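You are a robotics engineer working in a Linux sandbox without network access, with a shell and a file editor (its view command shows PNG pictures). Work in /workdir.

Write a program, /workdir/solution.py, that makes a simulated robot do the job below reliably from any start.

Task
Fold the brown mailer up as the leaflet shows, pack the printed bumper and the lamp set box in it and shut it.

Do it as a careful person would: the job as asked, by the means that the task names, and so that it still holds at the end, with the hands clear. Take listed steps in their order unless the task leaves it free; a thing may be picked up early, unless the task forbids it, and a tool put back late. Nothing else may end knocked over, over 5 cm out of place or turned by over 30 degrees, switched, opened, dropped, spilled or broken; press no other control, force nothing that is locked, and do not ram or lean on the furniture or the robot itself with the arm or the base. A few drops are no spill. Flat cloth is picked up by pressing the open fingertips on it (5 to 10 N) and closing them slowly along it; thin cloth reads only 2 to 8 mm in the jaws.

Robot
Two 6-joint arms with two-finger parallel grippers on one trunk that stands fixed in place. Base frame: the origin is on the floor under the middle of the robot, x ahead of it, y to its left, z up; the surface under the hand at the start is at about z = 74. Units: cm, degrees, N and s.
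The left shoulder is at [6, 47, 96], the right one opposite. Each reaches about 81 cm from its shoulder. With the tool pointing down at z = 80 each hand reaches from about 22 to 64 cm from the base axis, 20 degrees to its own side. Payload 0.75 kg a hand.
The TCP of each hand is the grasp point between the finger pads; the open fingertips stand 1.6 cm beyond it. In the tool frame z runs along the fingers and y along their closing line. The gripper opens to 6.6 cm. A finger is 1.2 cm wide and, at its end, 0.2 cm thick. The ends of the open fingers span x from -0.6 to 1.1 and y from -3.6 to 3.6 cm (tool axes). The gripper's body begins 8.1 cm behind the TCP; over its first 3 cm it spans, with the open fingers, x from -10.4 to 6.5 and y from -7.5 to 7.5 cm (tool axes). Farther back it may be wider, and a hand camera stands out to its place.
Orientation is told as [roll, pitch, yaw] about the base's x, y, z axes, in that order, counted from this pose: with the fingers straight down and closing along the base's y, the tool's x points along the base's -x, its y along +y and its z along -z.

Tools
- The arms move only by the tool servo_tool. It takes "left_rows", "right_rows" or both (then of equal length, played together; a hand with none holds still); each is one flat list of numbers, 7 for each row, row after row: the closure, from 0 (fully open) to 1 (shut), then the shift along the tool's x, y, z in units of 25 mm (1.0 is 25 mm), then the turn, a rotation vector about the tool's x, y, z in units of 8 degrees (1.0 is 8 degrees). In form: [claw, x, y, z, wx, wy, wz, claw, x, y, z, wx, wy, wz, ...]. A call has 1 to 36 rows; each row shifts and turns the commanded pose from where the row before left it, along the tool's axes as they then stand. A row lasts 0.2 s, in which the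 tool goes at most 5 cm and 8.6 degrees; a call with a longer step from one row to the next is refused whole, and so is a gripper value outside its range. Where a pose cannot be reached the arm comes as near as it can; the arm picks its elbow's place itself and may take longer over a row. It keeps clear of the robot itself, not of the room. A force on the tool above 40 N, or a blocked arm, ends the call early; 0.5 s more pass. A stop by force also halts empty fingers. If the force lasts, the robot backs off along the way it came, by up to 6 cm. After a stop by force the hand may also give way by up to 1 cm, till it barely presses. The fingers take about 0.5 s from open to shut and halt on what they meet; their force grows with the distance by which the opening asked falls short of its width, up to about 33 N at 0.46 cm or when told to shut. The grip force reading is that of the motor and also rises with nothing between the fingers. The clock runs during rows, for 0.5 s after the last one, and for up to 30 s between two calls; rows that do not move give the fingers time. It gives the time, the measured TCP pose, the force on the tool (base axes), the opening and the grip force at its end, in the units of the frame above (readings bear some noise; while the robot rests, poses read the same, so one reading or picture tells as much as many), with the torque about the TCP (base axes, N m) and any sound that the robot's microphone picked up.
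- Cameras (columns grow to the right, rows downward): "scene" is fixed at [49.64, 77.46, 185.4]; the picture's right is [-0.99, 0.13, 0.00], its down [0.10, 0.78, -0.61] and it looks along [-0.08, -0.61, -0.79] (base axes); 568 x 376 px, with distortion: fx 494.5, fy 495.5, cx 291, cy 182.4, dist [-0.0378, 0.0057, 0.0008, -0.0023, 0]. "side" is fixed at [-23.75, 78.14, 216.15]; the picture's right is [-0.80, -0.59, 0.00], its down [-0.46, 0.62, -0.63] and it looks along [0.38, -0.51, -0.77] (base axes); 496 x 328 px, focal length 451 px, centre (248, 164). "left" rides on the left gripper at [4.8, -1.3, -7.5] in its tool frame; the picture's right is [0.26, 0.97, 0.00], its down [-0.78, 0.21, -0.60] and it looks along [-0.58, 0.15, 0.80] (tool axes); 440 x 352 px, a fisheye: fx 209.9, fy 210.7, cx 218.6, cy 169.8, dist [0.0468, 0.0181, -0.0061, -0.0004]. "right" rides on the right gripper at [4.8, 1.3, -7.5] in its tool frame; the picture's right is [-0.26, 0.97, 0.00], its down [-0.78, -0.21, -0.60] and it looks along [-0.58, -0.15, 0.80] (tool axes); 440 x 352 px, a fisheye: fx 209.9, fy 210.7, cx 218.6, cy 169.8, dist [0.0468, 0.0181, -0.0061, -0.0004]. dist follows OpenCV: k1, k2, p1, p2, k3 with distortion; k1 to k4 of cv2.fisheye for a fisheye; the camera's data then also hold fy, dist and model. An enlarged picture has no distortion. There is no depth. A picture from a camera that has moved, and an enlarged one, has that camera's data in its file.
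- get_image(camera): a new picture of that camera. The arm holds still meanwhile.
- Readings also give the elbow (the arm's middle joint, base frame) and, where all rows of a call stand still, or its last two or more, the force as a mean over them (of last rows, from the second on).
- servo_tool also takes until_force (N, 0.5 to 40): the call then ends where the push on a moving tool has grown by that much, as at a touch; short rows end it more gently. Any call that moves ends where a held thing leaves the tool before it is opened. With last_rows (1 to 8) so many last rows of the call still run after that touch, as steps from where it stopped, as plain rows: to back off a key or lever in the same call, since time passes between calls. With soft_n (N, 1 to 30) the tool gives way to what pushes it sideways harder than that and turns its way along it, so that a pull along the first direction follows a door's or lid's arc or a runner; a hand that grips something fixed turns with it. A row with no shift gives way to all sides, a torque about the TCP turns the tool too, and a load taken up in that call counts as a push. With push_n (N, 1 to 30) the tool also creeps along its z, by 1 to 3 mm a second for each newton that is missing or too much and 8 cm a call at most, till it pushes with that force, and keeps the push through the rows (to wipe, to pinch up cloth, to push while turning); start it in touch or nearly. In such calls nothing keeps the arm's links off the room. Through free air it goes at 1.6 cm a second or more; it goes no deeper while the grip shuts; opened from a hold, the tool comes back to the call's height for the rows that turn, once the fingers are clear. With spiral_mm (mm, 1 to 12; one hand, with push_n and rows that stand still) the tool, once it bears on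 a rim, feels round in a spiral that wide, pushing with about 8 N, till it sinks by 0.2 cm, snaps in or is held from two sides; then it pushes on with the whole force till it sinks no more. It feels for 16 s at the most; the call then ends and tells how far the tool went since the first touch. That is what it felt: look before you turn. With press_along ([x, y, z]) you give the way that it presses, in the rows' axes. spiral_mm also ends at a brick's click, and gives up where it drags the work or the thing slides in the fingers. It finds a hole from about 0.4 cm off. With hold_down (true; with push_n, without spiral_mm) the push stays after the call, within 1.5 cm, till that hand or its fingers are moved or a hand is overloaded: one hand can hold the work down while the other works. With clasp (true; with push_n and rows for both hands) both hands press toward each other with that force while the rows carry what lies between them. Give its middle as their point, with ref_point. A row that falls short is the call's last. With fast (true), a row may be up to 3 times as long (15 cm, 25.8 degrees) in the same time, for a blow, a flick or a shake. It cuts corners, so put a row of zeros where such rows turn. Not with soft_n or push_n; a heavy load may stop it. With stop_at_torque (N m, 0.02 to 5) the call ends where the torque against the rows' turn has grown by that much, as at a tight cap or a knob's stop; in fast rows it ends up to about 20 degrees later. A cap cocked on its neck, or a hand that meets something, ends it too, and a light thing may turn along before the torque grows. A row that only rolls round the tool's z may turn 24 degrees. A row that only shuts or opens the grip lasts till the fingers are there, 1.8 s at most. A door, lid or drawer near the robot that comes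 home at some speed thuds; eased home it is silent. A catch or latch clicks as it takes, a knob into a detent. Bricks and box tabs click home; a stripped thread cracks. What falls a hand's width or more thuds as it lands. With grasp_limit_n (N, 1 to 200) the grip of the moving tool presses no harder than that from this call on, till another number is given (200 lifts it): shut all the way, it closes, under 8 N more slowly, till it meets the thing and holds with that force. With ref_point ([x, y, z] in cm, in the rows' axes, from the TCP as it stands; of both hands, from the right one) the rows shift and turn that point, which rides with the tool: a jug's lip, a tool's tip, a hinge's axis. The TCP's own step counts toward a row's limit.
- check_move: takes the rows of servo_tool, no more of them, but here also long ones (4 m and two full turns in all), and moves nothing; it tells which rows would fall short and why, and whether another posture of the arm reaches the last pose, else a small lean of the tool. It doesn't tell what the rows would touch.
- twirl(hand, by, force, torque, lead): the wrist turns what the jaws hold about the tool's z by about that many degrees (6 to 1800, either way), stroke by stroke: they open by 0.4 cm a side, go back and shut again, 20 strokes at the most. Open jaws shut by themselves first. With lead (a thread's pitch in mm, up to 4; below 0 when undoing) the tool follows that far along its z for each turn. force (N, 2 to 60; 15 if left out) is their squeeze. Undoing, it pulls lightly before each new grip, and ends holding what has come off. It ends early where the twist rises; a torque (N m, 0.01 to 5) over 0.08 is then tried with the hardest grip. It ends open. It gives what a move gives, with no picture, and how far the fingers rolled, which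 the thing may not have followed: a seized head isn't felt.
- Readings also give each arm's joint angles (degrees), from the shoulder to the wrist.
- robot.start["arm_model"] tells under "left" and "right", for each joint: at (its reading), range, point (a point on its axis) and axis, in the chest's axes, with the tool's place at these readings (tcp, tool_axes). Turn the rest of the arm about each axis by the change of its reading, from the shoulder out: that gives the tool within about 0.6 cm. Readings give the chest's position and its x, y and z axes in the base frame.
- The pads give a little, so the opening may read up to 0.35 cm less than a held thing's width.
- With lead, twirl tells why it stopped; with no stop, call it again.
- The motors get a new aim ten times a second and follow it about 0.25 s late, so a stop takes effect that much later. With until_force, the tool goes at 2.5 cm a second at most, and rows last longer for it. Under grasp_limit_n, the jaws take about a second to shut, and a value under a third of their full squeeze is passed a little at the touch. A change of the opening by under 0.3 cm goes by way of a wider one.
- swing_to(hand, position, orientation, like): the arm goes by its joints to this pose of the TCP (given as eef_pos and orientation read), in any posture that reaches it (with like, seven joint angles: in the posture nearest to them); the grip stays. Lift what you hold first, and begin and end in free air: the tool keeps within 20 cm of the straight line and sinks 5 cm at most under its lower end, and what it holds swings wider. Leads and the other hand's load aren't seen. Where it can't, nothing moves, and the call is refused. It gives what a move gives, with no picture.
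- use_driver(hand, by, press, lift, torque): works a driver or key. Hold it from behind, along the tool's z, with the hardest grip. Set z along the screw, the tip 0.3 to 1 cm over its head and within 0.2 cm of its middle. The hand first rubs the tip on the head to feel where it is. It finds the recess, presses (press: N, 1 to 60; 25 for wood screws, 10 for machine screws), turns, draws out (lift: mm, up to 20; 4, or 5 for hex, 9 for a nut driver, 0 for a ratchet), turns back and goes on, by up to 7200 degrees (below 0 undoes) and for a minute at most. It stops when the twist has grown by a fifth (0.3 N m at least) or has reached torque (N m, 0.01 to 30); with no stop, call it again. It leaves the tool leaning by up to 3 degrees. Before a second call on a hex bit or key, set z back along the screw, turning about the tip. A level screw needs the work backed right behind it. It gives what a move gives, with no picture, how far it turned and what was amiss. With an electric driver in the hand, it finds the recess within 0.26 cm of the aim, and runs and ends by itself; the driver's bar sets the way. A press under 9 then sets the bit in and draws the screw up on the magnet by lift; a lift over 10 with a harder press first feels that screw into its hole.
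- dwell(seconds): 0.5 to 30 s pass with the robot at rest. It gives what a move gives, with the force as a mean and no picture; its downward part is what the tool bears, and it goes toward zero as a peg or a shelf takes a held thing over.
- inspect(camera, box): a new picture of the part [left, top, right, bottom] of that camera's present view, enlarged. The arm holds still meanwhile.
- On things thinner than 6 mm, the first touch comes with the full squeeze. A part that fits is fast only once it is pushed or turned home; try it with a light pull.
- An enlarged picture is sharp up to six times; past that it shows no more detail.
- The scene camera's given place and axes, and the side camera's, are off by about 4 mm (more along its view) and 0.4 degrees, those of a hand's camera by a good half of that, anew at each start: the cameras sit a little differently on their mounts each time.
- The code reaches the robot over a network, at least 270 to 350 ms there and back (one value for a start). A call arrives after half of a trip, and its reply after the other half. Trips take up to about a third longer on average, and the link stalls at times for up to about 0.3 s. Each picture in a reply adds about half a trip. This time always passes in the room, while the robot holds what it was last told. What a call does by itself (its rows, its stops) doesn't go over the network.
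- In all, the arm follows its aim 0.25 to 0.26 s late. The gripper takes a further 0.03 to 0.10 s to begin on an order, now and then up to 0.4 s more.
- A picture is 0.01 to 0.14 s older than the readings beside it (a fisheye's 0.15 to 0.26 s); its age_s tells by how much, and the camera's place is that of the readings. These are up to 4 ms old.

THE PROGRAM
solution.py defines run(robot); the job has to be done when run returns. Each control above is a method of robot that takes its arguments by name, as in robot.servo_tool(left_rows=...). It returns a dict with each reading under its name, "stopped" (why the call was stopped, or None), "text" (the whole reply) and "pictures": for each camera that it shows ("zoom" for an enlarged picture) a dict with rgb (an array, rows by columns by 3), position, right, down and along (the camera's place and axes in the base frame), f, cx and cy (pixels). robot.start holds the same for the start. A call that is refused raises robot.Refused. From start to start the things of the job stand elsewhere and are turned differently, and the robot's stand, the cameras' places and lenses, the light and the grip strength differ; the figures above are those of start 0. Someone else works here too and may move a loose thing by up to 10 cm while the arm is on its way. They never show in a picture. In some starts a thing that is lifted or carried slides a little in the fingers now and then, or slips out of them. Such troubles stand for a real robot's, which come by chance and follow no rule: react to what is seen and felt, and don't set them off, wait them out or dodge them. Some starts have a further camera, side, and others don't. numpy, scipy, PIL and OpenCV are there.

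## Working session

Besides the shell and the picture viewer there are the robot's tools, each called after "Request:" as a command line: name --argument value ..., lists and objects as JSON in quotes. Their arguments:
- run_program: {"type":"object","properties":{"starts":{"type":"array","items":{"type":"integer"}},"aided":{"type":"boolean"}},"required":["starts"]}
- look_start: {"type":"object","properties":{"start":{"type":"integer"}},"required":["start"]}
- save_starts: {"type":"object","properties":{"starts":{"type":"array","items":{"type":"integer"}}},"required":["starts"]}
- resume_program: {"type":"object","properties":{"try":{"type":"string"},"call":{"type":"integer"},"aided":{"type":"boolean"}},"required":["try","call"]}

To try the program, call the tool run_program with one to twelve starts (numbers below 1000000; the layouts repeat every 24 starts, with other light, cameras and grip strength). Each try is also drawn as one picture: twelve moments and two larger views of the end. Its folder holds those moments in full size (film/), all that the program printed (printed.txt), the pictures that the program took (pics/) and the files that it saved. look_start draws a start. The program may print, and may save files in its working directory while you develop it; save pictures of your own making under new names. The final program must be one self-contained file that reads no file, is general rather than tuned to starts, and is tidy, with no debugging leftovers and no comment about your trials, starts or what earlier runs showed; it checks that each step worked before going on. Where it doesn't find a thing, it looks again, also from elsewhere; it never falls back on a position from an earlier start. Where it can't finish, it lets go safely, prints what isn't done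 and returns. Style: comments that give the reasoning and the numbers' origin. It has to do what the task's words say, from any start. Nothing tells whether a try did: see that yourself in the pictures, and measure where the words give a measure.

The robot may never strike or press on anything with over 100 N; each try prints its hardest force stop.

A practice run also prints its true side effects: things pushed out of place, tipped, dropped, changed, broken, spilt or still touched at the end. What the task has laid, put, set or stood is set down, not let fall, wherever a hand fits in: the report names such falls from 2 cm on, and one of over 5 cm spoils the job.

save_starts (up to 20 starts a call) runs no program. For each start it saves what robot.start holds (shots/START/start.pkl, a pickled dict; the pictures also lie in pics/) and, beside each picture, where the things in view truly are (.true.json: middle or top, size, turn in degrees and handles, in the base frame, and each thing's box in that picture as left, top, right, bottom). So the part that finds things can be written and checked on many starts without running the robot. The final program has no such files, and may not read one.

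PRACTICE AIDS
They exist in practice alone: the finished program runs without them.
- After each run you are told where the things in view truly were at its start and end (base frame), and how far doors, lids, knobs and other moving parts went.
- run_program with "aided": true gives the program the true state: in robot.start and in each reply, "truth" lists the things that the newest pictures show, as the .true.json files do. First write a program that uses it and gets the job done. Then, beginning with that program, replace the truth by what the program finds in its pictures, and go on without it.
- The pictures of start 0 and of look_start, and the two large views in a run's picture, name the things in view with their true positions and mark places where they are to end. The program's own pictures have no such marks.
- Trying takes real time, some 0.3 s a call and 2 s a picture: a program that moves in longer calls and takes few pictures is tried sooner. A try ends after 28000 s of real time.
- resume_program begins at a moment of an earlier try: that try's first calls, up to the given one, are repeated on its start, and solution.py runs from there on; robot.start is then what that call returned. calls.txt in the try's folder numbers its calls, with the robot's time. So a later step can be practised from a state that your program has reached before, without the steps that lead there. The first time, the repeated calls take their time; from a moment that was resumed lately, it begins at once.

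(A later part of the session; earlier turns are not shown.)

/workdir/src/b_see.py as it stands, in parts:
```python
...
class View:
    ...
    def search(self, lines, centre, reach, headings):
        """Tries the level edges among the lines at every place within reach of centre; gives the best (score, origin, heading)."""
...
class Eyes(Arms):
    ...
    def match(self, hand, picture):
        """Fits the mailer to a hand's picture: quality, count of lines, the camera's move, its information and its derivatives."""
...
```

```bash
cd /workdir && cat dev/devlib.py; ls runs/071_start0 | head -30; ls runs/071_start0/film
```

```text
# ---------------------------------------------------------------- dev only
from scipy.spatial import cKDTree
import sys
SHORT={'front wall':'F','back wall':'B','lid':'lid','tuck flap':'tuck'}
for s_ in('left','right'):
    for a_,b_ in(('front ear','fe'),('back ear','be'),('outer wall','o'),('wall top','t'),('inner wall','i'),('lid wing','w')): SHORT[s_+' '+a_]=s_[0].upper()+b_
def _grid(xs,ys,ds,st=1.2):
    g=[np.linspace(a,b,max(2,int(np.ceil(abs(b-a)/st))+1)) for a,b in(xs,ys,ds)]
    G=np.stack(np.meshgrid(*g,indexing='ij'),-1); m=np.ones(G.shape[:3],bool); m[1:-1,1:-1,1:-1]=0
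    return G[m]*[1,1,-1]
BODYP={'rail':np.r_[_grid((-2.2,2.0),(-7.5,7.5),(9,11.5)),_grid((-3.3,3.3),(-3.5,3.5),(9,11.5))],'cam':_grid((4.1,6.5),(-2.5,2.5),(8.7,11)),
       'big':np.r_[_grid((-10.9,-6.5),(-2.5,2.5),(10.5,15.5)),_grid((-6.5,-3),(-2,2),(13,15.5))],'wrist':_grid((-3,3),(-3,3),(11.5,23),1.5)}
def hand_pts(h,tip,R,gap):
    o={k:tip+v@R.T for k,v in BODYP.items()}
    f=[(x,s*(gap/2+y),-d) for d in np.arange(3,9.1,1) for s in(1,-1) for x in np.linspace(-min(3,.55+.38*d),min(3,.55+.28*d),4) for y in(.087*d,min(2.6,.2+.43*d))]
    o['fing']=tip+np.array(f)@R.T
    q,_=ik(h,tip,R); az,up=np.radians([-SIDE[h]*q[0],q[1]+11.31]); E=np.array([6,47*SIDE[h],96])+UPPER*np.array([np.sin(up)*np.cos(az),np.sin(up)*np.sin(az),np.cos(up)])
    W=tip-R@TIP-HAND*R[:,2]; u=unit(W-E); a=unit(np.cross(u,[0,0,1])); c=np.cross(u,a)
    o['arm']=np.array([E+(W-E)*t+2.8*(a*np.cos(k)+c*np.sin(k)) for t in np.linspace(0,1,12) for k in np.arange(6)*1.047])
    return o
def panel_pts(A):
    g=lambda k:A.get(k,0.)
    def rect(T,x0,x1,y0,y1,keep=None):
        p=_grid((x0,x1),(y0,y1),(0,0),0.9)
        if keep: p=p[keep(p)]
        return p@T[0].T+T[1]
    def hinge(T,ax,pt,a):
        R=Rot.from_rotvec(np.radians(a)*np.array(ax,float)).as_matrix(); pt=np.array(pt,float); return T[0]@R,T[0]@(pt-R@pt)+T[1]
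    I=(np.eye(3),np.array([0,0,.15])); F=hinge(I,(0,1,0),(-5.15,0,0),g('F')); B=hinge(I,(0,-1,0),(5.15,0,0),g('B')); L=hinge(B,(0,-1,0),(10.93,0,0),g('lid')); K=hinge(L,(0,-1,0),(20.9,0,0),g('tuck'))
    o={'F':rect(F,-10.92,-5.15,-8.5,8.5),'B':rect(B,5.15,10.93,-8.5,8.5),'lid':rect(L,10.93,20.9,-7.7,7.7),'tuck':rect(K,20.9,26,-7.5,7.5)}
    for n,s in(('L',1),('R',-1)):
        o[n+'fe']=rect(hinge(F,(s,0,0),(0,8.5*s,0),g(n+'fe')),-10.7,-5.5,8.5*s,13*s); o[n+'be']=rect(hinge(B,(s,0,0),(0,8.5*s,0),g(n+'be')),5.5,10.7,8.5*s,13*s)
        o[n+'w']=rect(hinge(L,(s,0,0),(0,7.7*s,0),g(n+'w')),11.2,20.5,7.7*s,12*s,lambda p:abs(p[:,1])-7.7<(p[:,0]-11)*.9)
        O=hinge(I,(s,0,0),(0,8.82*s,0),g(n+'o')); T=hinge(O,(s,0,0),(0,14.63*s,0),g(n+'t')); N=hinge(T,(s,0,0),(0,15.31*s,0),g(n+'i'))
        o[n+'o']=rect(O,-5.15,5.15,8.82*s,14.63*s); o[n+'i']=rect(N,-4.9,4.9,15.31*s,20.9*s)
    return o
class Dev:
    """mixin: logs, truth, clearance"""
    def __init__(s,robot):
        s.log=open('log.txt','a'); s.ang={}; s.n=0; s.true=None; s.items={}; s.tag=''; s.quiet=False; s.warn=[]; s.told=set(); s.mock=type(robot).__name__=='M'; s.shown={}
        s.cams=dict(robot.start.get('pictures',{})); super().__init__(robot); s.take(robot.start); s.shown=dict(s.ang)
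    def L(s,*a): print(*a,file=s.log,flush=True)
    def take(s,r):
        tr=r.get('truth',[])
        if isinstance(tr,dict): tr=tr['things']
        for t in tr:
            n=t['name'].replace('brown mailer ','')
            if n in SHORT: s.ang[SHORT[n]]=t['now']
            elif t['name']=='brown mailer': s.true=(np.array(t['centre']),(t['yaw']+90+180)%360-180,t['tilt'])
            else: s.items[n]=t
    def sync(s):
        if s.true is not None: s.origin=np.r_[s.true[0][:2],TABLE]; s.heading=s.true[1]
    def call(s,name,**k):
        r=super().call(name,**k); s.n+=1; s.take(r)
        if r.get('stopped') or 'short' in r.get('text',''): s.L('   STOP',s.n,r.get('stopped'),[l[:200] for l in r['text'].split('\n') if 'short' in l])
        for l in r.get('text','').split('\n'):
            if l and not l.startswith(('clock','left_','right_','chest','stopped','truth')) and l[:25] not in s.told: s.L('   TEXT',s.n,l[:250]); s.told|={l[:25]}-{l[:25]*('heard' in l or 'click' in l and not s.mock or 'force' in l)}
        return r
    def follow(s,steps,**k):
        f=sys._getframe(1)
        while f.f_code.co_name in('follow','move','go','both','step','carry','<genexpr>'): f=f.f_back
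        tag=f'{f.f_code.co_name}:{f.f_lineno-f.f_code.co_firstlineno}'
        w=[]; N=len(next(iter(steps.values()))); hh=(99,''); tb=(99,'')
        for h in steps:
            Q=[ik(h,*s.pose(h,g)) for g in steps[h]]; q=np.array([x[0] for x in Q]); d=max(x[1] for x in Q)
            if d>59.8 or abs(q[:,5]).max()>168 or abs(q[:,3]).max()>168 or q[:,1].max()>68 or q[:,4].min()<8 or q[:,4].max()>122 or q[:,2].max()>165: w.append(f'IK {h[0]} d{d:.1f} {q.min(0).round().astype(int).tolist()} {q.max(0).round().astype(int).tolist()}')
        for i in sorted(set(range(0,N,2 if s.mock else 99))|{N-1}):
            Pn={}
            for h in SIDE:
                g=steps[h][i] if h in steps else s.goal[h]; Pn[h]=hand_pts(h,*s.pose(h,g),g[7])
            nm={h:np.concatenate([[k_]*len(v) for k_,v in Pn[h].items()]) for h in SIDE}; A={h:np.vstack(list(Pn[h].values())) for h in SIDE}
            d,j=cKDTree(A['left']).query(A['right'],distance_upper_bound=4); m=d.argmin()
            if d[m]<hh[0]: hh=(d[m],f"{nm['left'][j[m]]}/{nm['right'][m]}@{i}/{N}")
            for h in steps:
                m=A[h][:,2].argmin()
                if nm[h][m]!='fing' and A[h][m,2]-TABLE<tb[0]: tb=(A[h][m,2]-TABLE,h[0]+nm[h][m])
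        if hh[0]<2.2: w.append(f'HH {hh[0]:.1f} {hh[1]}')
        if tb[0]<1.0: w.append(f'TB {tb[0]:.1f} {tb[1]}')
        if s.true is not None:
            pp=panel_pts(s.ang); Rb=rot('Z',s.true[1]); ob=np.r_[s.true[0][:2],TABLE]
            pn=np.concatenate([[n]*len(p) for n,p in pp.items()]); T=cKDTree(np.vstack(list(pp.values()))); worst={}
            for i in sorted(set(range(0,N,2 if s.mock else 4))|{N-1}):
                for h in steps:
                    for k_,v in hand_pts(h,*s.pose(h,steps[h][i]),steps[h][i][7]).items():
                        pl=np.maximum(v[:,0]-17.5,v[:,2]-84).min()
                        if pl<1: worst[h[0]+k_+'~plat']=min(worst.get(h[0]+k_+'~plat',(9,0)),(pl,i))
                        if k_=='fing': continue
                        d,j=T.query((v-ob)@Rb,distance_upper_bound=3); m=d.argmin()
                        if d[m]<0.9: n=f'{h[0]}{k_}~{pn[j[m]]}'; worst[n]=min(worst.get(n,(9,0)),(d[m],i))
            w+=[f'{n} {d:.1f}@{i}/{N}' for n,(d,i) in worst.items()]
        ok=super().follow(steps,**k)
        if tag or w or not ok or any(abs(v-s.shown.get(k,0))>3 for k,v in s.ang.items()): s.status(tag,list(steps),w)
        return ok
    def status(s,tag,hands=(),w=()):
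        r=s.reply; t=f"{s.n} {tag}"; f=lambda v,n=1:','.join(f'{x:.{n}f}' for x in v)
        for h in hands:
            p,R=s.read(h); Z=rot('Z',-s.heading)
            t+=f" |{h[0]} {f(s.local(p))} e{f(Z@(p-s.goal[h][:3]))} F{f(Z@r[h+'_contact_force'],0)} w{r[h+'_width']:.2f}"
        if s.true is not None:
            t+=f" |box {f(s.local(s.true[0])[:2])} {s.true[1]-s.heading:.0f}"+(f" t{s.true[2]}" if s.true[2] else '')
            t+=''.join(f' {k}{v:.0f}' for k,v in sorted(s.ang.items()) if abs(v-s.shown.get(k,0))>1.4)
            s.shown.update({k:v for k,v in s.ang.items() if abs(v-s.shown.get(k,0))>1.4})
        s.L(t+(' !! '+'; '.join(w) if w else ''))
    def state(s): s.L('   STATE',' '.join(f'{k}{v:.0f}' for k,v in sorted(s.ang.items()) if abs(v)>.9),s.true)
    def zoom(s,cam,p,half):
        if cam not in s.cams:
            try: s.cams[cam]=s.call('get_image',camera=cam)['pictures'][cam]
            except Exception: return
        c=s.cams[cam];d=s.world(p)-c['position'];z=d@c['along']
        u=c['cx']+c['f']*(d@c['right'])/z;v=c['cy']+c['f']*(d@c['down'])/z;w=half*c['f']/z
        H,Wd=c['rgb'].shape[:2]
        r=s.call('inspect',camera=cam,box=[int(max(0,u-1.5*w)),int(max(0,v-w)),int(min(Wd,u+1.5*w)),int(min(H,v+w))])
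        cv2.imwrite(f'z{s.n:03d}.png',r['pictures']['zoom']['rgb'][:,:,::-1])
    def pic(s,cam):
        r=s.call('get_image',camera=cam); cv2.imwrite(f'z{s.n:03d}.png',r['pictures'][cam]['rgb'][:,:,::-1])
calls.txt
film
film.png
fold_ears.pkl
l008l.jpg
l008r.jpg
l011l.jpg
l011r.jpg
l019l.jpg
l019r.jpg
l027l.jpg
l027r.jpg
l056l.jpg
l056r.jpg
l063l.jpg
l063r.jpg
l066l.jpg
l066r.jpg
l069l.jpg
l069r.jpg
l072l.jpg
l072r.jpg
l075l.jpg
l075r.jpg
l078l.jpg
l078r.jpg
l081l.jpg
l081r.jpg
l084l.jpg
l084r.jpg
00_0s.png
01_33s.png
02_57s.png
03_84s.png
04_123s.png
05_184s.png
06_234s.png
07_338s.png
08_468s.png
09_619s.png
10_688s.png
11_787s.png
```

```bash
cd /workdir && sed -n 321,333p runs/071_start0/log.txt | cut -c1-170; cat dev/rolls2.py; cat > dev/rolls3.py <<'E'
import re,sys,glob
rows=[]
for f in sorted(sum((glob.glob(f'runs/{r}_start*/log.txt') for r in sys.argv[1:]),[])):
    A={}; floor=dy=None; skip=False
    for l in open(f):
        for k,v in re.findall(r' (F|B|[LR](?:o|t|i|fe|be))(-?\d+)(?= |$)',l.split('|box')[-1].split('!!')[0] if '|box' in l else l if 'STATE' in l else ''): A[k]=int(v)
        m=re.match(r'(\d+) (\w+):(\d+) \|(\w) (\S+) e(\S+)',l)
        if 'edge dy' in l: dy=float(l.split()[-1])
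        if 'SKIP tilt' in l: skip=True
        if not m: continue
        p=[float(x) for x in m[5].split(',')]; e=[float(x) for x in m[6].split(',')]
        if m[2]=='lift_edge' and int(m[3])==12: floor=p[2]
        if m[2]=='roll' and int(m[3])==8:
            H=m[4].upper(); b=re.search(r'\|box (\S+)',l)[1].split(','); s=1 if H=='L' else -1
            if not skip: rows.append((f[5:-8],H,floor,dy,s*float(b[1]),s*p[1],p[2],A[H+'o'],A[H+'t'],A[H+'i']))
            skip=False
for r in sorted(rows,key=lambda r:r[-1]): print(*r)
import numpy as np
X=np.array([r[2:] for r in rows],float); print(np.corrcoef(X.T).round(2))
E
python3 dev/rolls3.py 068 069 070 071
```

```text
300 over:2 |l -4.2,20.5,14.0 e-0.2,0.5,0.0 F12,-8,-5 w6.40 |box -0.3,-0.1 -1
301 inspect_side:1 |l -0.2,20.0,12.8 e-0.2,0.0,-0.2 F-12,7,1 w6.40 |box -0.2,-0.0 -1
302 look l ok q0.77 n29 m-0.4,-0.2,-0.0 r0.0,0.0,1.1 |box -0.2,-0.2 0.0
303 side_wall:7 |l -2.7,20.0,14.2 e0.1,0.0,0.2 F1,1,-9 w6.40 |box -0.2,-0.2 0
304 lift_edge:12 |l -2.9,18.9,0.2 e-0.1,0.1,0.1 F-3,2,8 w6.41 |box -0.2,-0.1 0
305 lift_edge:12 |l -2.8,18.9,0.2 e-0.0,0.0,0.4 F-6,5,16 w6.44 |box -0.2,-0.1 0
306 lift_edge:20 |l -2.9,17.4,0.2 e0.2,0.6,-0.0 F-12,14,5 w6.48 |box -0.2,-0.1 0
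307 lift_edge:20 |l -2.9,17.4,0.2 e0.2,0.9,-0.2 F-15,19,9 w6.53 |box -0.2,-0.1 0
308 lift_edge:30 |l -2.7,14.5,5.0 e0.4,0.2,0.1 F-2,5,-8 w6.46 |box -0.1,-0.1 0 Li49 Lt14
309 lift_edge:31 |l -2.8,17.8,0.7 e-0.0,0.1,0.1 F-11,9,4 w6.40 |box -0.1,-0.1 0 Li22 Lt0
310 lift_edge:32 |l -2.6,14.4,3.6 e0.2,0.1,0.2 F-10,10,0 w6.44 |box -0.1,-0.1 0 Li47 Lt11
   edge dy -0.08
311 side_wall:9 |l -2.5,15.5,3.6 e0.3,-0.0,0.2 F13,-10,0 w0.19 |box -0.1,-0.1 0 Li67 Lo5
import re,sys,glob
for f in sorted(sum((glob.glob(f'runs/{r}_start*/log.txt') for r in sys.argv[1:]),[])):
    A={}; cur=None; dy=None
    for l in open(f):
        for k,v in re.findall(r' (F|B|[LR](?:o|t|i|fe|be))(-?\d+)(?= |$)',l.split('|box')[-1].split('!!')[0] if '|box' in l else l if 'STATE' in l else ''): A[k]=int(v)
        if 'edge dy' in l: dy=l.split()[-1]
        m=re.match(r'(\d+) (roll):(\d+) \|(\w) (\S+) e(\S+) F(\S+) w(\S+) \|box (\S+)',l)
        if m:
            H=m[4].upper(); y=abs(float(m[5].split(',')[1])); z=m[5].split(',')[2]
            if cur is None or cur[0]!=H: cur=[H,0,0]; print(); print(f"{f[5:-8].replace('_start',':'):7} {H} dy{dy:>5} by{float(m[9].split(',')[1])*(1 if H=='L' else -1):+.1f}",end=' ')
            w=float(m[8])
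            cur[1]+=1
            if cur[1]<=5: print(f"({y},{z}){A.get(H+'o',0)}/{A.get(H+'t',0)}/{A.get(H+'i',0)}",end=' ')
            if w<1.0 and not cur[2]: cur[2]=1; print('clampY',y,end=' ')
070_start45 L 0.3 0.22 0.3 10.5 6.3 91 34 16
068_start20 R 0.3 -0.13 0.3 10.5 6.6 84 44 17
069_start5 L 0.3 -0.16 0.5 10.4 6.5 86 39 20
071_start45 L 0.4 0.19 0.2 10.3 6.4 90 37 20
070_start32 R 0.4 -0.04 0.4 10.4 6.5 85 53 21
071_start45 R 0.4 0.04 0.4 10.3 6.3 87 49 22
069_start7 R 0.5 -0.17 0.2 10.5 6.6 80 47 23
070_start33 L 0.4 -0.05 0.3 10.5 6.4 84 48 23
068_start2 L 0.5 -0.17 0.2 10.6 6.4 86 38 24
069_start5 R 0.2 -0.21 -0.2 10.2 6.6 82 37 24
071_start33 L 0.5 -0.16 0.2 10.4 6.3 83 55 24
068_start9 L 0.6 0.07 -0.1 10.3 6.4 87 49 25
070_start32 L 0.5 0.02 0.1 10.3 6.4 88 46 25
068_start17 L 0.4 0.05 -0.1 10.4 6.6 85 38 26
068_start2 R 0.4 0.01 0.3 10.6 6.8 79 41 26
068_start20 L 0.5 -0.07 0.0 10.0 6.4 88 48 26
068_start1 L 0.5 -0.13 0.3 10.5 6.6 80 48 27
068_start3 L 0.4 -0.04 -0.5 10.3 6.6 82 44 27
069_start8 R 0.4 0.08 0.4 10.3 6.5 84 44 27
070_start38 L 0.5 -0.06 0.3 10.3 6.4 84 51 27
070_start45 R 0.5 0.11 0.3 10.2 6.5 87 42 27
070_start46 R 0.4 -0.2 0.2 10.4 6.5 82 43 27
071_start46 L 0.4 -0.01 0.3 10.4 6.5 86 44 27
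068_start17 R 0.5 -0.07 0.4 10.3 6.5 81 50 28
068_start4 L 0.4 0.1 0.5 10.5 6.6 83 42 28
069_start6 L 0.6 0.06 0.1 10.3 6.6 85 48 28
070_start33 R 0.5 -0.03 0.2 10.1 6.6 83 44 28
070_start46 L 0.4 -0.12 0.1 10.3 6.5 82 48 28
071_start38 L 0.5 0.05 0.1 10.5 6.6 84 43 28
071_start46 R 0.4 -0.15 0.1 10.4 6.5 81 44 28
070_start30 L 0.4 -0.01 0.3 10.1 6.5 88 41 29
071_start32 R 0.4 -0.16 0.1 10.4 6.4 81 55 29
069_start18 R 0.5 -0.09 0.1 10.3 6.7 76 51 30
069_start8 L 0.6 0.08 -0.1 10.0 6.5 88 51 30
071_start0 R 0.3 -0.32 -0.1 10.3 6.8 76 41 30
068_start15 R 0.4 -0.24 -0.2 10.3 6.5 80 44 31
070_start19 L 0.3 -0.13 0.2 10.3 6.3 82 47 31
070_start40 L 0.5 0.02 0.1 10.1 6.6 83 48 31
071_start30 R 0.3 -0.21 0.1 10.5 6.5 75 48 31
071_start38 R 0.2 0.02 0.4 10.3 6.2 82 44 31
070_start30 R 0.3 -0.31 -0.1 10.3 6.7 77 42 32
071_start32 L 0.5 -0.02 0.2 10.2 6.5 85 47 32
068_start1 R 0.3 -0.05 0.2 10.4 6.3 79 49 33
068_start3 R 0.6 -0.02 0.6 10.4 6.4 82 53 33
069_start11 L 0.4 0.06 0.7 10.3 6.5 82 45 33
069_start18 L 0.5 0.07 0.2 10.4 6.5 84 43 33
070_start38 R 0.2 -0.17 0.0 10.3 6.3 77 47 33
071_start30 L 0.5 -0.07 0.1 10.2 6.4 85 50 33
071_start33 R 0.5 -0.0 0.1 10.6 6.5 80 44 33
068_start4 R 0.4 -0.11 -0.2 10.4 6.4 79 44 34
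068_start11 L 0.4 0.13 0.6 10.6 6.6 78 44 35
068_start19 R 0.5 -0.11 0.0 10.6 6.6 87 8 35
069_start22 L 0.5 -0.11 0.2 10.5 6.6 79 46 35
070_start0 L 0.3 -0.1 0.1 10.4 6.5 82 38 35
070_start19 R 0.5 0.02 0.2 10.5 6.4 78 53 35
070_start11 R 0.4 -0.21 -0.4 10.4 6.4 75 50 36
071_start0 L 0.2 -0.08 0.1 10.3 6.4 80 41 36
068_start9 R 0.5 -0.1 0.1 10.2 6.5 78 48 37
069_start19 L 0.2 -0.21 -0.0 10.2 6.2 82 47 37
070_start0 R 0.3 -0.27 0.1 10.2 6.6 76 41 37
070_start40 R 0.4 -0.2 0.3 10.5 6.4 74 52 38
069_start11 R 0.3 -0.16 -0.4 10.2 6.4 80 43 39
069_start21 R 0.4 0.11 0.3 10.4 6.3 79 49 39
068_start15 L 0.5 0.1 0.3 10.3 6.4 83 42 40
069_start0 R 0.3 -0.35 -0.0 10.4 6.4 73 45 40
070_start11 L 0.4 0.08 0.6 10.3 6.4 81 47 40
068_start11 R 0.4 -0.19 -0.4 10.1 6.4 80 44 41
069_start19 R 0.4 -0.13 0.2 10.6 6.5 71 52 42
[[ 1.    0.38  0.11 -0.02  0.2   0.3   0.21 -0.08]
 [ 0.38  1.    0.45  0.   -0.12  0.58 -0.04 -0.23]
 [ 0.11  0.45  1.    0.29 -0.07  0.18  0.12 -0.19]
 [-0.02  0.    0.29  1.    0.13 -0.26 -0.17 -0.08]
 [ 0.2  -0.12 -0.07  0.13  1.   -0.16 -0.26 -0.14]
 [ 0.3   0.58  0.18 -0.26 -0.16  1.   -0.3  -0.63]
 [ 0.21 -0.04  0.12 -0.17 -0.26 -0.3   1.    0.08]
 [-0.08 -0.23 -0.19 -0.08 -0.14 -0.63  0.08  1.  ]]
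```

```bash
cd /workdir && awk '/MARK pack_both/{f=1} f' runs/071_start32/log.txt | cut -c1-190
```

```text
MARK pack_both 405
   clock 792.4
406 inspect_tray:2 |l -0.1,19.8,13.1 e-0.1,-0.2,0.1 F13,-7,-2 w6.57 |r -0.1,-20.1,13.2 e-0.1,-0.1,0.2 F8,4,-3 w6.61 |box -0.2,0.1 0
408 look l ok q0.97 n29 m0.2,0.0,0.1 r0.3,-0.4,0.2 |box 0.0,0.1 -0.2
408 look r ok q0.97 n31 m0.2,-0.0,0.1 r-0.2,0.0,0.4 |box 0.1,0.1 0.1
409 over:2 |r -4.0,-20.0,13.9 e0.0,0.0,-0.1 F13,9,-1 w6.61 |box 0.1,0.1 0
410 hold_rim:4 |r -0.1,-8.7,8.4 e-0.1,-0.3,-0.6 F-13,-8,4 w6.61 |box 0.1,0.1 0
411 hold_rim:6 |r 0.0,-8.4,6.4 e0.0,0.0,-0.0 F3,2,5 w6.61 |box 0.1,0.1 0
412 pressed |r 0.3,-8.1,6.1 e0.3,0.3,-0.3 F-7,-7,20 w6.61 |box 0.4,0.4 0 Rbe91 Rfe91
413 shut:17 |l 14.6,15.1,14.0 e-0.0,0.1,-0.3 F-19,3,5 w5.77 |box 0.4,0.4 0
414 shut:19 |l 14.7,1.9,14.1 e0.0,-0.1,-0.3 F-23,13,5 w5.77 |box 0.4,0.4 0
415 shut:20 |l 4.4,2.0,15.1 e0.1,-0.0,-0.2 F18,-10,-6 w5.77 |box 0.4,0.4 0 B87 lid15 !! lrail~tuck 0.6@9/10
416 shut:21 |l -1.3,2.1,13.1 e0.5,0.1,0.1 F2,1,-5 w6.30 |box 0.3,0.5 0 B91 lid39
   SKIP curl
   SKIP curl
   SKIP curl
   SKIP curl
   SKIP curl
   SKIP curl
417 shut:26 |l -3.8,2.1,9.1 e0.4,0.1,0.1 F-12,12,2 w6.29 |box 0.6,0.5 -1 lid74
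418 shut:28 |l -4.1,2.1,7.6 e0.4,0.1,0.0 F-8,13,4 w6.31 |box 0.6,0.5 -1 lid83
419 shut:28 |l -4.2,2.0,6.9 e0.5,0.0,0.4 F12,-14,0 w6.30 |box 0.6,0.5 -1 lid86 tuck48
420 shut:28 |l -4.2,2.0,6.5 e0.5,-0.0,0.9 F8,-11,6 w6.27 |box 0.6,0.6 -1 tuck44
422 shut:30 |l -4.3,2.2,7.1 e0.3,0.2,-0.1 F-11,14,3 w6.30 |box 0.6,0.6 -1
423 shut:31 |l -4.3,2.3,11.8 e0.3,0.3,-0.4 F-1,1,-8 w6.30 |box 0.6,0.6 -1 lid52
424 is_shut:2 |l 0.1,20.1,13.1 e0.1,0.1,0.1 F12,-9,-2 w6.61 |box 0.6,0.6 -1
425 is_shut False
   STATE B91 F91 Lbe90 Lfe90 Li96 Lo90 Lt83 Lw92 Rbe91 Rfe91 Ri96 Ro90 Rt84 Rw100 lid52 tuck42 (array([38.2, -0.6, 74.1]), 0.0, 0)
426 reopen:5 |l -5.3,16.1,9.2 e-0.0,0.1,0.1 F3,-4,6 w0.00 |box 0.6,0.6 -1
427 reopen:7 |l -5.0,5.1,8.9 e0.3,0.1,-0.2 F-7,8,6 w0.00 |box 0.6,0.6 -1 lid47
428 reopen:8 |l 15.4,5.1,11.1 e0.5,0.1,0.4 F-13,5,7 w0.00 |box 1.0,0.8 -3 B83 Lw90 lid-60 tuck39
430 reopen:10 |l 7.3,16.0,16.4 e-0.0,0.0,-0.0 F13,-6,-7 w0.00 |box 0.9,1.0 -2 Lw95 lid-24
   STOP 431 stopped in row 1 (right hand): the force on the tool changed by as much as was asked; the commanded pose now lies on the row's line, as far along as the tool got []
431 relax:3 |r 0.7,-8.2,5.5 e0.0,0.0,0.0 F-3,-1,1 w6.59 |box 0.9,1.0 -2
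432 close:9 |r -0.1,-12.0,9.0 e-0.1,-0.0,-0.0 F11,7,-8 w6.59 |box 0.9,1.0 -2 Rbe90
433 over:2 |r -4.1,-20.1,14.1 e-0.1,-0.1,0.1 F13,9,-0 w6.59 |box 0.9,1.0 -2
434 inspect_tray:2 |l 0.1,20.0,13.1 e0.1,-0.0,0.1 F-0,1,-8 w6.60 |r -0.0,-20.1,12.8 e-0.0,-0.1,-0.2 F-13,-6,1 w6.59 |box 0.9,1.0 -2
436 look l ok q0.98 n29 m-1.1,-1.0,0.2 r0.6,-0.2,1.1 |box 0.2,0.0 -1.2
436 look r ok q0.97 n31 m0.2,-0.0,0.2 r-0.4,0.0,0.3 |box 0.2,0.0 -1.1
437 over:2 |r -3.9,-19.9,14.3 e0.1,0.1,0.3 F13,9,-2 w6.59 |box 0.2,0.0 -1
438 hold_rim:4 |r 0.0,-8.5,9.1 e0.0,-0.0,0.1 F-12,-7,4 w6.59 |box 0.2,0.0 -1
439 hold_rim:6 |r 0.0,-8.5,6.3 e0.0,-0.0,-0.1 F4,1,5 w6.59 |box 0.2,0.0 -1
440 pressed |r 0.3,-8.2,6.1 e0.3,0.3,-0.3 F-15,-11,21 w6.59 |box 0.4,0.3 -1 Rbe91
441 shut:17 |l 14.5,15.1,13.8 e-0.1,0.1,-0.5 F-21,4,5 w5.78 |box 0.4,0.3 -1
442 shut:19 |l 14.8,1.9,14.1 e0.1,-0.1,-0.2 F-25,13,4 w5.78 |box 0.4,0.3 -1
443 shut:20 |l 4.5,2.0,15.0 e0.2,0.0,-0.3 F19,-9,-7 w5.78 |box 0.4,0.3 -1 lid22 tuck46 !! lrail~tuck 0.5@9/10
444 shut:21 |l -0.7,2.0,13.7 e0.4,0.0,-0.0 F2,2,-6 w6.21 |box 0.4,0.3 -1 B88 lid42 tuck49
445 shut:25 |l -1.3,1.9,12.5 e0.3,-0.1,-0.2 F1,1,-5 w5.98 |box 0.4,0.4 -1
446 shut:25 |l -1.6,1.9,11.8 e0.2,-0.1,-0.0 F-5,5,-3 w5.39 |box 0.5,0.4 -1 B89 lid46 tuck68
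447 shut:25 |l -1.8,1.8,11.1 e-0.2,-0.2,-0.0 F11,-17,1 w4.57 |box 0.5,0.4 -1 lid50 tuck83
448 shut:25 |l -1.3,1.8,10.5 e-0.3,-0.2,0.1 F5,-15,0 w3.22 |box 0.5,0.4 -1 lid53 tuck116
449 shut:25 |l -1.8,2.0,8.6 e0.1,-0.0,-0.1 F-1,-1,7 w3.23 |box 0.9,0.6 -3 lid66 tuck113
450 shut:25 |l -2.1,2.0,7.4 e0.2,0.0,-0.2 F-0,-2,5 w3.23 |box 1.0,0.7 -4 lid74
451 shut:26 |l -3.5,2.1,9.0 e0.7,0.1,0.0 F-11,12,3 w6.29 |box 1.1,0.7 -4 F83 lid79 tuck93
452 shut:28 |l -3.9,2.1,7.5 e0.6,0.1,-0.0 F-8,13,4 w6.32 |box 1.1,0.7 -4 lid88 tuck89
453 shut:28 |l -4.2,2.2,6.4 e0.5,0.2,-0.1 F13,-15,-3 w6.29 |box 1.1,0.7 -4 lid94 tuck85
454 shut:28 |l -4.2,2.1,5.9 e0.5,0.1,0.3 F10,-12,0 w6.29 |box 1.1,0.7 -4 lid95
456 shut:30 |l -4.4,2.1,6.9 e0.3,0.1,-0.2 F-11,14,1 w6.28 |box 1.1,0.8 -4
457 shut:31 |l -4.2,2.2,11.8 e0.4,0.2,-0.3 F-1,1,-10 w6.28 |box 1.1,0.8 -4 B88
458 is_shut:2 |l 0.1,19.9,13.2 e0.1,-0.1,0.2 F12,-9,-3 w6.59 |box 1.1,0.8 -4
459 is_shut True
   STATE B88 F83 Lbe90 Lfe89 Li96 Lo90 Lt83 Lw95 Rbe91 Rfe91 Ri96 Ro90 Rt84 Rw100 lid95 tuck84 (array([39.4,  0.6, 74.2]), -4.0, 0)
   STOP 460 stopped in row 1 (right hand): the force on the tool changed by as much as was asked; the commanded pose now lies on the row's line, as far along as the tool got []
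460 relax:3 |r 0.7,-7.9,5.9 e0.0,0.0,0.0 F-3,-0,1 w6.61 |box 1.2,0.8 -3
461 close:9 |r -0.1,-12.1,8.9 e-0.1,-0.1,-0.1 F11,9,-8 w6.61 |box 1.2,0.8 -3 Rbe89 Rfe90
462 over:2 |r -4.1,-20.1,14.1 e-0.1,-0.1,0.1 F13,9,-1 w6.61 |box 1.2,0.8 -3
463 press_home:3 |l -3.0,0.3,10.6 e0.0,0.3,-0.4 F-10,17,-0 w6.59 |box 1.2,0.8 -3
464 press_home:6 |l -2.6,-0.5,6.3 e0.4,-0.5,1.6 F3,1,22 w6.59 |box 1.2,0.7 -3 B83 lid100 tuck78
466 press_home:9 |l -3.0,-0.2,6.5 e0.0,-0.2,0.0 F-1,2,-8 w6.59 |box 1.2,0.7 -3
467 press_home:10 |l -3.0,-0.1,10.8 e-0.0,-0.1,-0.2 F0,0,-7 w6.59 |box 1.2,0.7 -3
469 is_shut:2 |l 0.1,19.7,13.1 e0.1,-0.3,0.1 F13,-8,-4 w6.59 |box 1.2,0.7 -3
470 is_shut True
   STATE B83 F83 Lbe89 Lfe89 Li97 Lo90 Lt82 Lw95 Rbe89 Rfe89 Ri95 Ro90 Rt84 Rw100 lid100 tuck78 (array([39.5,  0.5, 74.1]), -3.0, 0)
   STATE B83 F83 Lbe89 Lfe89 Li97 Lo90 Lt82 Lw95 Rbe89 Rfe89 Ri95 Ro90 Rt84 Rw100 lid100 tuck78 (array([39.5,  0.5, 74.1]), -3.0, 0)
MARK close 470
   clock 955.6
   TEXT 471 3.59 times; it has an f, cx and cy of its own
   STATE B83 F83 Lbe89 Lfe89 Li97 Lo90 Lt82 Lw95 Rbe89 Rfe89 Ri95 Ro90 Rt84 Rw100 lid100 tuck78 (array([39.5,  0.5, 74.1]), -3.0, 0)
   ITEM printed bumper [-0.4  0.8  1.1] -95 0
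   ITEM lamp set box [ 3.3 -1.9  1.2] -93 0
DONE
```

```bash
cd /workdir && awk '/MARK pack_both/{f=1} f' runs/071_start38/log.txt | cut -c1-210
```

```text
MARK pack_both 415
   clock 837.6
416 inspect_tray:2 |l -0.1,19.7,13.2 e-0.1,-0.3,0.2 F13,-8,-2 w6.58 |r 0.0,-19.9,13.5 e0.0,0.1,0.5 F9,6,1 w6.59 |box -0.6,-0.2 -0
418 look l ok q0.99 n28 m0.1,0.1,0.2 r0.4,-0.6,0.5 |box -0.4,-0.1 -0.3
418 look r ok q0.99 n31 m0.3,-0.0,-0.0 r-0.1,-0.0,0.5 |box -0.3,-0.2 0.0
419 over:2 |r -4.0,-20.1,13.7 e-0.0,-0.1,-0.3 F11,9,-2 w6.59 |box -0.3,-0.2 0
420 hold_rim:4 |r -0.2,-8.7,8.0 e-0.2,-0.3,-1.0 F-11,-7,5 w6.59 |box -0.3,-0.2 0
421 hold_rim:6 |r -0.0,-8.5,6.2 e-0.0,-0.1,-0.2 F3,2,5 w6.59 |box -0.3,-0.2 0
422 pressed |r 0.2,-8.2,5.8 e0.2,0.2,-0.6 F-7,-7,19 w6.59 |box -0.1,0.1 -1
423 shut:17 |l 14.7,15.2,13.8 e0.0,0.2,-0.5 F-18,2,4 w5.78 |box -0.1,0.1 -1
424 shut:19 |l 16.5,3.6,15.3 e1.8,1.6,1.0 F-14,18,9 w5.76 |box 2.9,1.2 -18 t6 lid-27 tuck96
425 shut:20 |l 4.8,2.2,16.4 e0.5,0.2,1.2 F11,-3,2 w5.77 |box 2.2,1.9 -11 t23 lid18 tuck60
426 shut:21 |l -0.2,2.2,15.5 e1.7,0.2,2.5 F2,10,8 w6.51 |box -1.1,2.2 9 t26 Li90 Lt89 lid31 tuck57 !! lrail~lid 0.3@4/8; lrail~tuck 0.2@7/8
   SKIP curl
   SKIP curl
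   SKIP curl
   SKIP curl
   SKIP curl
   SKIP curl
   STOP 427 stopped in row 11 (left hand): the force on the tool passed its limit at 62 N (the readings are from after the stop); the commanded pose is now the measured one []
   TEXT 427 stops so far: 1, the hardest at 62 N
427 shut:26 |l -2.3,0.8,14.5 e0.0,0.0,0.0 F-5,8,-2 w4.92 |box -3.0,1.3 26 t19 Li85 Lt94 Lw102 lid28 tuck42 !! lrail~tuck 0.2@16/22; lcam~tuck 0.2@21/22; lcam~lid 0.2@20/22
428 shut:28 |l -4.5,1.5,8.3 e0.1,-0.5,0.7 F-3,2,8 w6.32 |box -0.6,0.5 14 Lw101 lid75 tuck-67 !! lrail~tuck 0.2@12/13; lcam~tuck 0.7@8/13; lcam~lid 0.2@12/13
429 shut:28 |l -4.6,1.5,7.5 e0.1,-0.5,1.1 F10,-15,4 w6.30 |box -0.6,0.5 14 lid79 tuck-64 !! lrail~tuck 0.4@1/2
430 shut:28 |l -4.6,1.5,7.2 e0.1,-0.5,1.6 F6,-10,9 w6.27 |box -0.6,0.5 14 tuck-59 !! lrail~tuck 0.2@1/2
432 shut:30 |l -4.5,1.5,7.8 e0.1,-0.5,0.6 F-11,10,5 w6.32 |box -0.6,0.5 13 tuck-68 !! lrail~tuck 0.4@0/8
433 shut:31 |l -4.4,2.2,11.9 e0.2,0.2,-0.3 F-1,1,-8 w6.26 |box -0.7,0.9 11 lid48 tuck-18
434 is_shut:2 |l -0.2,19.7,13.1 e-0.2,-0.3,0.1 F12,-8,-2 w6.54 |box -0.6,1.1 10 B91
435 is_shut False
   STATE B91 F90 Lbe90 Lfe90 Li85 Lo90 Lt94 Lw101 Rbe90 Rfe90 Ri99 Ro90 Rt80 Rw97 lid47 tuck-18 (array([36.7, -0.1, 74.1]), 10.0, 0)
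436 reopen:5 |l -5.3,15.8,9.2 e-0.0,-0.2,0.1 F2,-3,6 w0.00 |box -0.6,1.1 10
437 reopen:7 |l -5.3,5.2,9.0 e-0.0,0.2,-0.2 F-7,9,6 w0.00 |box -0.3,0.4 10 Lw104
438 reopen:8 |l 14.8,5.2,10.4 e-0.2,0.2,-0.2 F-15,7,5 w0.00 |box 10.6,-0.7 -54 Lw95
440 reopen:10 |l 7.3,16.2,16.5 e-0.0,0.2,0.0 F13,-6,-6 w0.00 |box 10.6,-0.7 -54
   STOP 441 stopped in row 1 (right hand): the force on the tool changed by as much as was asked; the commanded pose now lies on the row's line, as far along as the tool got []
441 relax:3 |r 1.4,-9.7,4.0 e0.0,0.0,0.0 F-0,-1,-1 w6.59 |box 10.6,-0.7 -54
442 close:9 |r -0.0,-12.0,8.9 e-0.0,-0.0,-0.1 F11,8,-8 w6.59 |box 10.6,-0.7 -54
443 over:2 |r -4.1,-20.1,14.1 e-0.1,-0.1,0.1 F8,7,-2 w6.59 |box 10.6,-0.7 -54
444 inspect_tray:2 |l -0.0,20.0,13.3 e-0.0,0.0,0.3 F2,-1,-8 w6.61 |r -0.0,-20.0,12.8 e-0.0,0.0,-0.2 F-9,-5,2 w6.59 |box 10.6,-0.7 -54
446 look l BAD q0.20 n32 m0.5,2.6,-0.4 r2.1,-0.2,-0.3 |box 10.6,-0.7 -54.0
446 look r BAD q0.19 n32 m-0.9,-0.8,-0.0 r-0.1,-0.2,1.2 |box 10.6,-0.7 -54.0
448 look l BAD q0.57 n21 m0.5,5.8,-0.2 r0.9,0.5,-4.2 |box 3.6,-1.3 -69.0
448 look r BAD q0.33 n26 m-1.5,1.8,-0.0 r0.2,0.3,-14.0 |box 3.6,-1.3 -69.0
448 REFRESH FAILED
449 inspect_tray:2 |l -0.9,15.1,9.6 e0.1,0.1,-0.4 F-11,9,0 w6.61 |r -1.2,-15.2,10.1 e-0.2,-0.2,0.1 F-11,-11,0 w6.59 |box 10.6,-0.7 -54
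451 look l BAD q0.19 n32 m0.8,3.7,-0.1 r-0.1,0.0,-1.9 |box 10.6,-0.7 -54.0
451 look r BAD q0.22 n25 m2.9,-2.1,-0.0 r-0.8,0.0,1.6 |box 10.6,-0.7 -54.0
453 look l BAD q0.28 n14 m2.1,0.9,0.0 r0.0,-0.1,-8.5 |box 21.2,5.6 -27.0
453 look r BAD q0.60 n23 m-3.1,3.3,0.1 r0.7,-0.0,4.8 |box 21.2,5.6 -27.0
453 REFRESH FAILED
454 inspect_tray:2 |l -2.2,23.9,16.1 e-0.2,-0.1,0.1 F11,-8,-3 w6.61 |r -2.0,-23.8,16.2 e-0.0,0.2,0.2 F13,8,-3 w6.59 |box 10.6,-0.7 -54
456 look l BAD q0.20 n24 m1.9,7.0,-0.3 r1.1,0.1,-0.5 |box 10.6,-0.7 -54.0
456 look r BAD q0.33 n31 m-6.0,0.5,0.1 r0.7,-0.0,-4.8 |box 10.6,-0.7 -54.0
458 look l BAD q0.33 n15 m-1.7,-0.1,0.1 r-0.8,-0.4,-5.3 |box 0.3,-0.6 -9.0
458 look r BAD q0.77 n27 m3.8,-0.2,-0.0 r-1.1,0.8,8.7 |box 0.3,-0.6 -9.0
458 REFRESH FAILED
UNFINISHED the folded tray is not to be seen as it should stand
   STATE B91 F90 Lbe90 Lfe90 Li85 Lo90 Lt94 Lw94 Rbe90 Rfe90 Ri99 Ro90 Rt80 Rw97 lid47 tuck-18 (array([47.9, -1.9, 74.1]), -54.0, 0)
   TEXT 459 3.52 times; it has an f, cx and cy of its own
460 withdraw:6 |l -2.3,24.1,16.1 e-0.1,0.2,0.0 F6,-5,-6 w6.61 |box 10.6,-0.7 -54
461 withdraw:6 |r -2.2,-23.8,16.2 e-0.1,0.0,0.0 F4,2,-6 w6.59 |box 10.6,-0.7 -54
```

```bash
cd /workdir && for f in runs/0{68,69,70,71}_start*/log.txt; do echo -n "$f "; grep -B1 "MARK pack_both" $f | head -1 | sed 's/L[a-z]*-\?[0-9]* //g; s/R[a-z]*-\?[0-9]* //g' | cut -c1-60 | tr '\n' ' '; grep "shut:1[79] " $f | head -2 | sed 's/.*|l//' | cut -c1-90 | tr '\n' ' ' ; echo; done | cut -c6-260; grep -B3 -A45 "MARK roll_sides" runs/071_start38/log.txt | grep "tuck" | cut -c1-200
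```

```text
068_start1/log.txt    STATE B82 F91 lid-26 tuck50 (array([38. , -1. , 74.1]), 3  14.7,2.0,14.0 e0.0,-0.0,-0.3 F-21,12,6 w5.79 |box 0.2,0.3 -0 
068_start11/log.txt 
068_start15/log.txt    STATE B83 F90 lid-28 tuck50 (array([37.5, -0.8, 74.1]), 2  14.8,1.9,14.0 e0.2,-0.1,-0.3 F-21,12,5 w5.81 |box 0.2,0.5 -0 
068_start17/log.txt    STATE B82 F91 lid-27 tuck50 (array([37.4, -1.2, 74.1]), 2  14.8,2.0,14.1 e0.2,-0.0,-0.2 F-21,12,5 w5.78 |box -0.2,-0.1 -1 
068_start19/log.txt 
068_start2/log.txt    STATE B83 F91 lid-34 tuck59 (array([37.3, -1.4, 74.1]), 2  14.6,1.9,14.0 e-0.0,-0.1,-0.3 F-22,13,5 w5.78 |box -0.1,0.3 0 
068_start20/log.txt    STATE B84 F91 lid-37 tuck59 (array([37.6, -1.4, 74.1]), 0  15.1,2.0,14.0 e0.4,-0.0,-0.3 F-24,13,4 w5.79 |box 0.1,0.2 -1 
068_start3/log.txt    STATE B85 F91 lid-36 tuck60 (array([36.7, -1.9, 74.1]), 1  14.7,1.9,14.4 e0.0,-0.1,0.0 F-21,12,5 w5.74 |box -0.4,-0.3 -0 
068_start4/log.txt    STATE B82 F91 lid-29 tuck51 (array([37.2, -0.9, 74.1]), 3  14.7,2.0,14.0 e0.0,-0.0,-0.3 F-24,14,4 w5.78 |box -0.2,0.5 0 
068_start9/log.txt    STATE B83 F91 lid-34 tuck58 (array([37.6, -1.3, 74.1]), 1  14.6,1.9,14.1 e-0.0,-0.1,-0.3 F-25,15,5 w5.80 |box 0.1,0.1 -0 
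069_start0/log.txt 
069_start11/log.txt    STATE B82 F91 lid-28 tuck50 (array([37.8, -0.7, 74.1]), 2  14.7,2.1,14.0 e0.0,0.1,-0.4 F-25,13,6 w5.80 |box 0.2,0.7 0 
069_start18/log.txt    STATE B82 F91 lid-30 tuck51 (array([38.2, -1.2, 74.1]), 2  14.8,2.0,13.9 e0.2,-0.0,-0.4 F-23,14,4 w5.80 |box 0.3,0.2 -1 
069_start19/log.txt    STATE B83 F91 lid-25 tuck50 (array([37.8, -1.3, 74.1]), 2  14.8,1.8,14.1 e0.2,-0.2,-0.2 F-23,12,4 w5.73 |box 0.4,0.1 -1 
069_start21/log.txt    STATE B82 F91 lid-33 tuck59 (array([37. , -1.4, 74.1]), 0  14.7,1.9,14.1 e0.0,-0.1,-0.3 F-22,13,5 w5.77 |box -0.4,0.2 -1 
069_start22/log.txt    STATE B82 F91 lid-26 tuck48 (array([36.9, -0.9, 74.1]), 2  15.0,1.9,14.3 e0.3,-0.1,-0.1 F-22,13,5 w5.81 |box -0.1,0.4 -0 
069_start5/log.txt    STATE B82 F91 lid-29 tuck51 (array([37.9, -0.8, 74.1]), 2  14.7,2.1,13.9 e0.1,0.1,-0.4 F-23,14,5 w5.76 |box 0.3,0.7 -1 
069_start6/log.txt    STATE B84 F91 lid-34 tuck58 (array([37.3, -1.2, 74.1]), 1  14.6,1.9,14.0 e-0.1,-0.1,-0.3 F-19,11,5 w5.81 |box 0.1,0.2 -0 
069_start7/log.txt    STATE B82 F91 lid-27 tuck50 (array([38.2, -1.3, 74.1]), 2  14.6,2.1,14.3 e-0.1,0.1,-0.1 F-24,14,5 w5.76 |box 0.5,0.3 -0 
069_start8/log.txt    STATE B82 F91 lid-28 tuck50 (array([38.2, -1.4, 74.1]), 4  14.6,2.0,14.2 e-0.1,0.0,-0.2 F-20,12,6 w5.76 |box 0.4,0.1 0 
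070_start0/log.txt    STATE B82 F91 lid-28 tuck50 (array([37. , -1.1, 74.1]), 1  4.5,1.9,14.9 e0.1,-0.1,-0.4 F19,-11,-5 w5.79 |box -0.2,0.1 -0 B86 lid16 
070_start11/log.txt    STATE B83 F91 lid-34 tuck59 (array([37.4, -0.9, 74.1]), 1  4.5,2.1,15.0 e0.1,0.1,-0.2 F20,-12,-6 w5.78 |box 0.1,0.7 -1 B86 Rw84 lid12 tuck62 !! lrai 
070_start19/log.txt    STATE B82 F91 lid-28 tuck51 (array([38. , -0.9, 74.1]), 0  4.3,1.8,15.0 e-0.1,-0.2,-0.2 F19,-10,-6 w5.82 |box 0.4,0.3 -1 lid19 tuck53 !! lrail~tuck  
070_start30/log.txt    STATE B82 F91 lid-28 tuck50 (array([36.9, -1. , 74.1]), 2  4.6,2.0,15.0 e0.2,-0.0,-0.3 F15,-9,-6 w5.78 |box 0.0,0.4 -1 B86 lid16 !! lrail~tuck 0.8@9  4.4,2.0,14.9 e0.0,-0.0,-0.4 F16,-10,-6 w5.80 |box 0.3,0.8 -1 lid24 tuck46 !! lrail
070_start32/log.txt    STATE B82 F91 lid-27 tuck50 (array([37.6, -1.1, 74.1]), 2  4.5,2.0,15.1 e0.1,0.0,-0.2 F17,-11,-6 w5.79 |box 0.4,0.2 -0 B87 lid16 !! lrail~tuck 0.8@9 
070_start33/log.txt    STATE B83 F91 lid-34 tuck59 (array([37.6, -1.2, 74.1]), 1  4.5,1.7,15.3 e0.1,-0.3,0.1 F19,-12,-5 w5.77 |box -0.0,0.2 -0 B86 lid9 tuck64  4.6,1.7,15.3 e0.2,-0.3,0.0 F19,-11,-6 w5.77 |box 0.4,0.7 -1 lid16 tuck59 !! lrail~tuck 0. 
070_start38/log.txt    STATE B83 F90 lid-30 tuck51 (array([36.9, -1. , 74.1]), 1  4.4,2.1,15.0 e0.1,0.1,-0.2 F17,-10,-5 w5.76 |box -0.1,0.5 -0 B87 lid16 !! lrail~tuck 0.7@ 
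070_start40/log.txt    STATE B83 F91 lid-28 tuck49 (array([38. , -1.1, 74.1]), 0  4.6,2.0,14.9 e0.2,-0.0,-0.4 F18,-12,-7 w5.82 |box 0.2,0.1 -1 B87 lid16 !! lrail~tuck 0.9@ 
070_start45/log.txt    STATE B83 F91 lid-34 tuck60 (array([37.3, -1.2, 74.1]), 1  4.4,1.8,14.9 e0.1,-0.2,-0.4 F14,-9,-5 w5.80 |box -0.3,0.2 -1 lid16 tuck64 
070_start46/log.txt    STATE B82 F91 lid-28 tuck50 (array([36.8, -1.1, 74.1]), 2  4.3,2.0,14.8 e-0.0,0.0,-0.4 F18,-11,-7 w5.74 |box -0.1,0.2 0 B86 lid17 !! lrail~tuck 0.9@  4.5,1.9,14.8 e0.1,-0.1,-0.5 F18,-11,-6 w5.80 |box 0.3,0.7 -1 lid24 tuck46 !! lrail
071_start0/log.txt 
071_start30/log.txt    STATE B82 F91 lid-28 tuck50 (array([37.2, -1.3, 74.1]), 1  14.5,14.9,13.8 e-0.2,-0.1,-0.5 F-17,3,5 w5.76 |box 0.0,0.2 -0  14.7,1.9,14.1 e0.1,-0.1,-0.2 F-20,11,5 w5.76 |box 0.0,0.2 -0 
071_start32/log.txt    STATE B82 F91 lid-28 tuck50 (array([37.7, -1.1, 74.1]), 1  14.6,15.1,14.0 e-0.0,0.1,-0.3 F-19,3,5 w5.77 |box 0.4,0.4 0  14.7,1.9,14.1 e0.0,-0.1,-0.3 F-23,13,5 w5.77 |box 0.4,0.4 0 
071_start33/log.txt    STATE B82 F91 lid-33 tuck60 (array([37.4, -1.3, 74.1]), 1  14.5,15.3,13.5 e-0.1,0.3,-0.8 F-21,4,4 w5.77 |box 0.1,0.3 0  14.7,1.9,14.2 e0.1,-0.1,-0.1 F-21,12,4 w5.77 |box 0.1,0.3 0 
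071_start38/log.txt    STATE B82 F90 lid-33 tuck59 (array([37. , -1.4, 74.1]), 0  14.7,15.2,13.8 e0.0,0.2,-0.5 F-18,2,4 w5.78 |box -0.1,0.1 -1  16.5,3.6,15.3 e1.8,1.6,1.0 F-14,18,9 w5.76 |box 2.9,1.2 -18 t6 lid-27 tuck96 
071_start45/log.txt    STATE B82 F91 lid-34 tuck60 (array([37.4, -1.3, 74.1]), 1  14.6,15.2,14.0 e-0.1,0.2,-0.3 F-17,4,4 w5.75 |box -0.4,0.2 -1  14.6,2.0,14.1 e-0.0,-0.0,-0.2 F-21,13,5 w5.75 |box -0.4,0.2 -1 
071_start46/log.txt    STATE B82 F91 lid-28 tuck51 (array([36.9, -0.8, 74.1]), 2  14.5,15.2,14.0 e-0.1,0.2,-0.3 F-18,3,5 w5.82 |box -0.3,0.2 -1  14.7,1.9,14.2 e0.0,-0.1,-0.1 F-22,11,5 w5.82 |box -0.3,0.2 -1 
356 tuck:8 |r 5.8,-4.6,21.8 e-0.2,-0.1,-0.9 F-17,-18,-7 w6.61 |box -0.1,-0.5 0
357 tuck:10 |r 5.8,-4.1,17.4 e0.0,0.4,-0.1 F9,9,9 w0.18 |box -0.1,-0.5 0
358 tuck:19 |r 6.1,-4.2,17.3 e0.3,0.3,-0.1 F5,8,4 w0.19 |box -0.1,-0.5 -1 B83 lid2 tuck17
359 tuck:19 |r 7.0,-4.2,17.0 e-0.3,0.3,0.0 F-4,0,3 w0.22 |box -0.1,-0.5 -1 lid-4 tuck33
360 tuck:19 |r 9.6,-4.2,16.1 e-0.3,0.3,0.3 F-4,0,7 w0.22 |box -0.1,-0.5 -1 lid-19 tuck52
361 tuck:19 |r 12.1,-4.2,14.2 e-0.0,0.3,0.5 F1,4,8 w0.21 |box -0.1,-0.5 0 lid-38 tuck73
```

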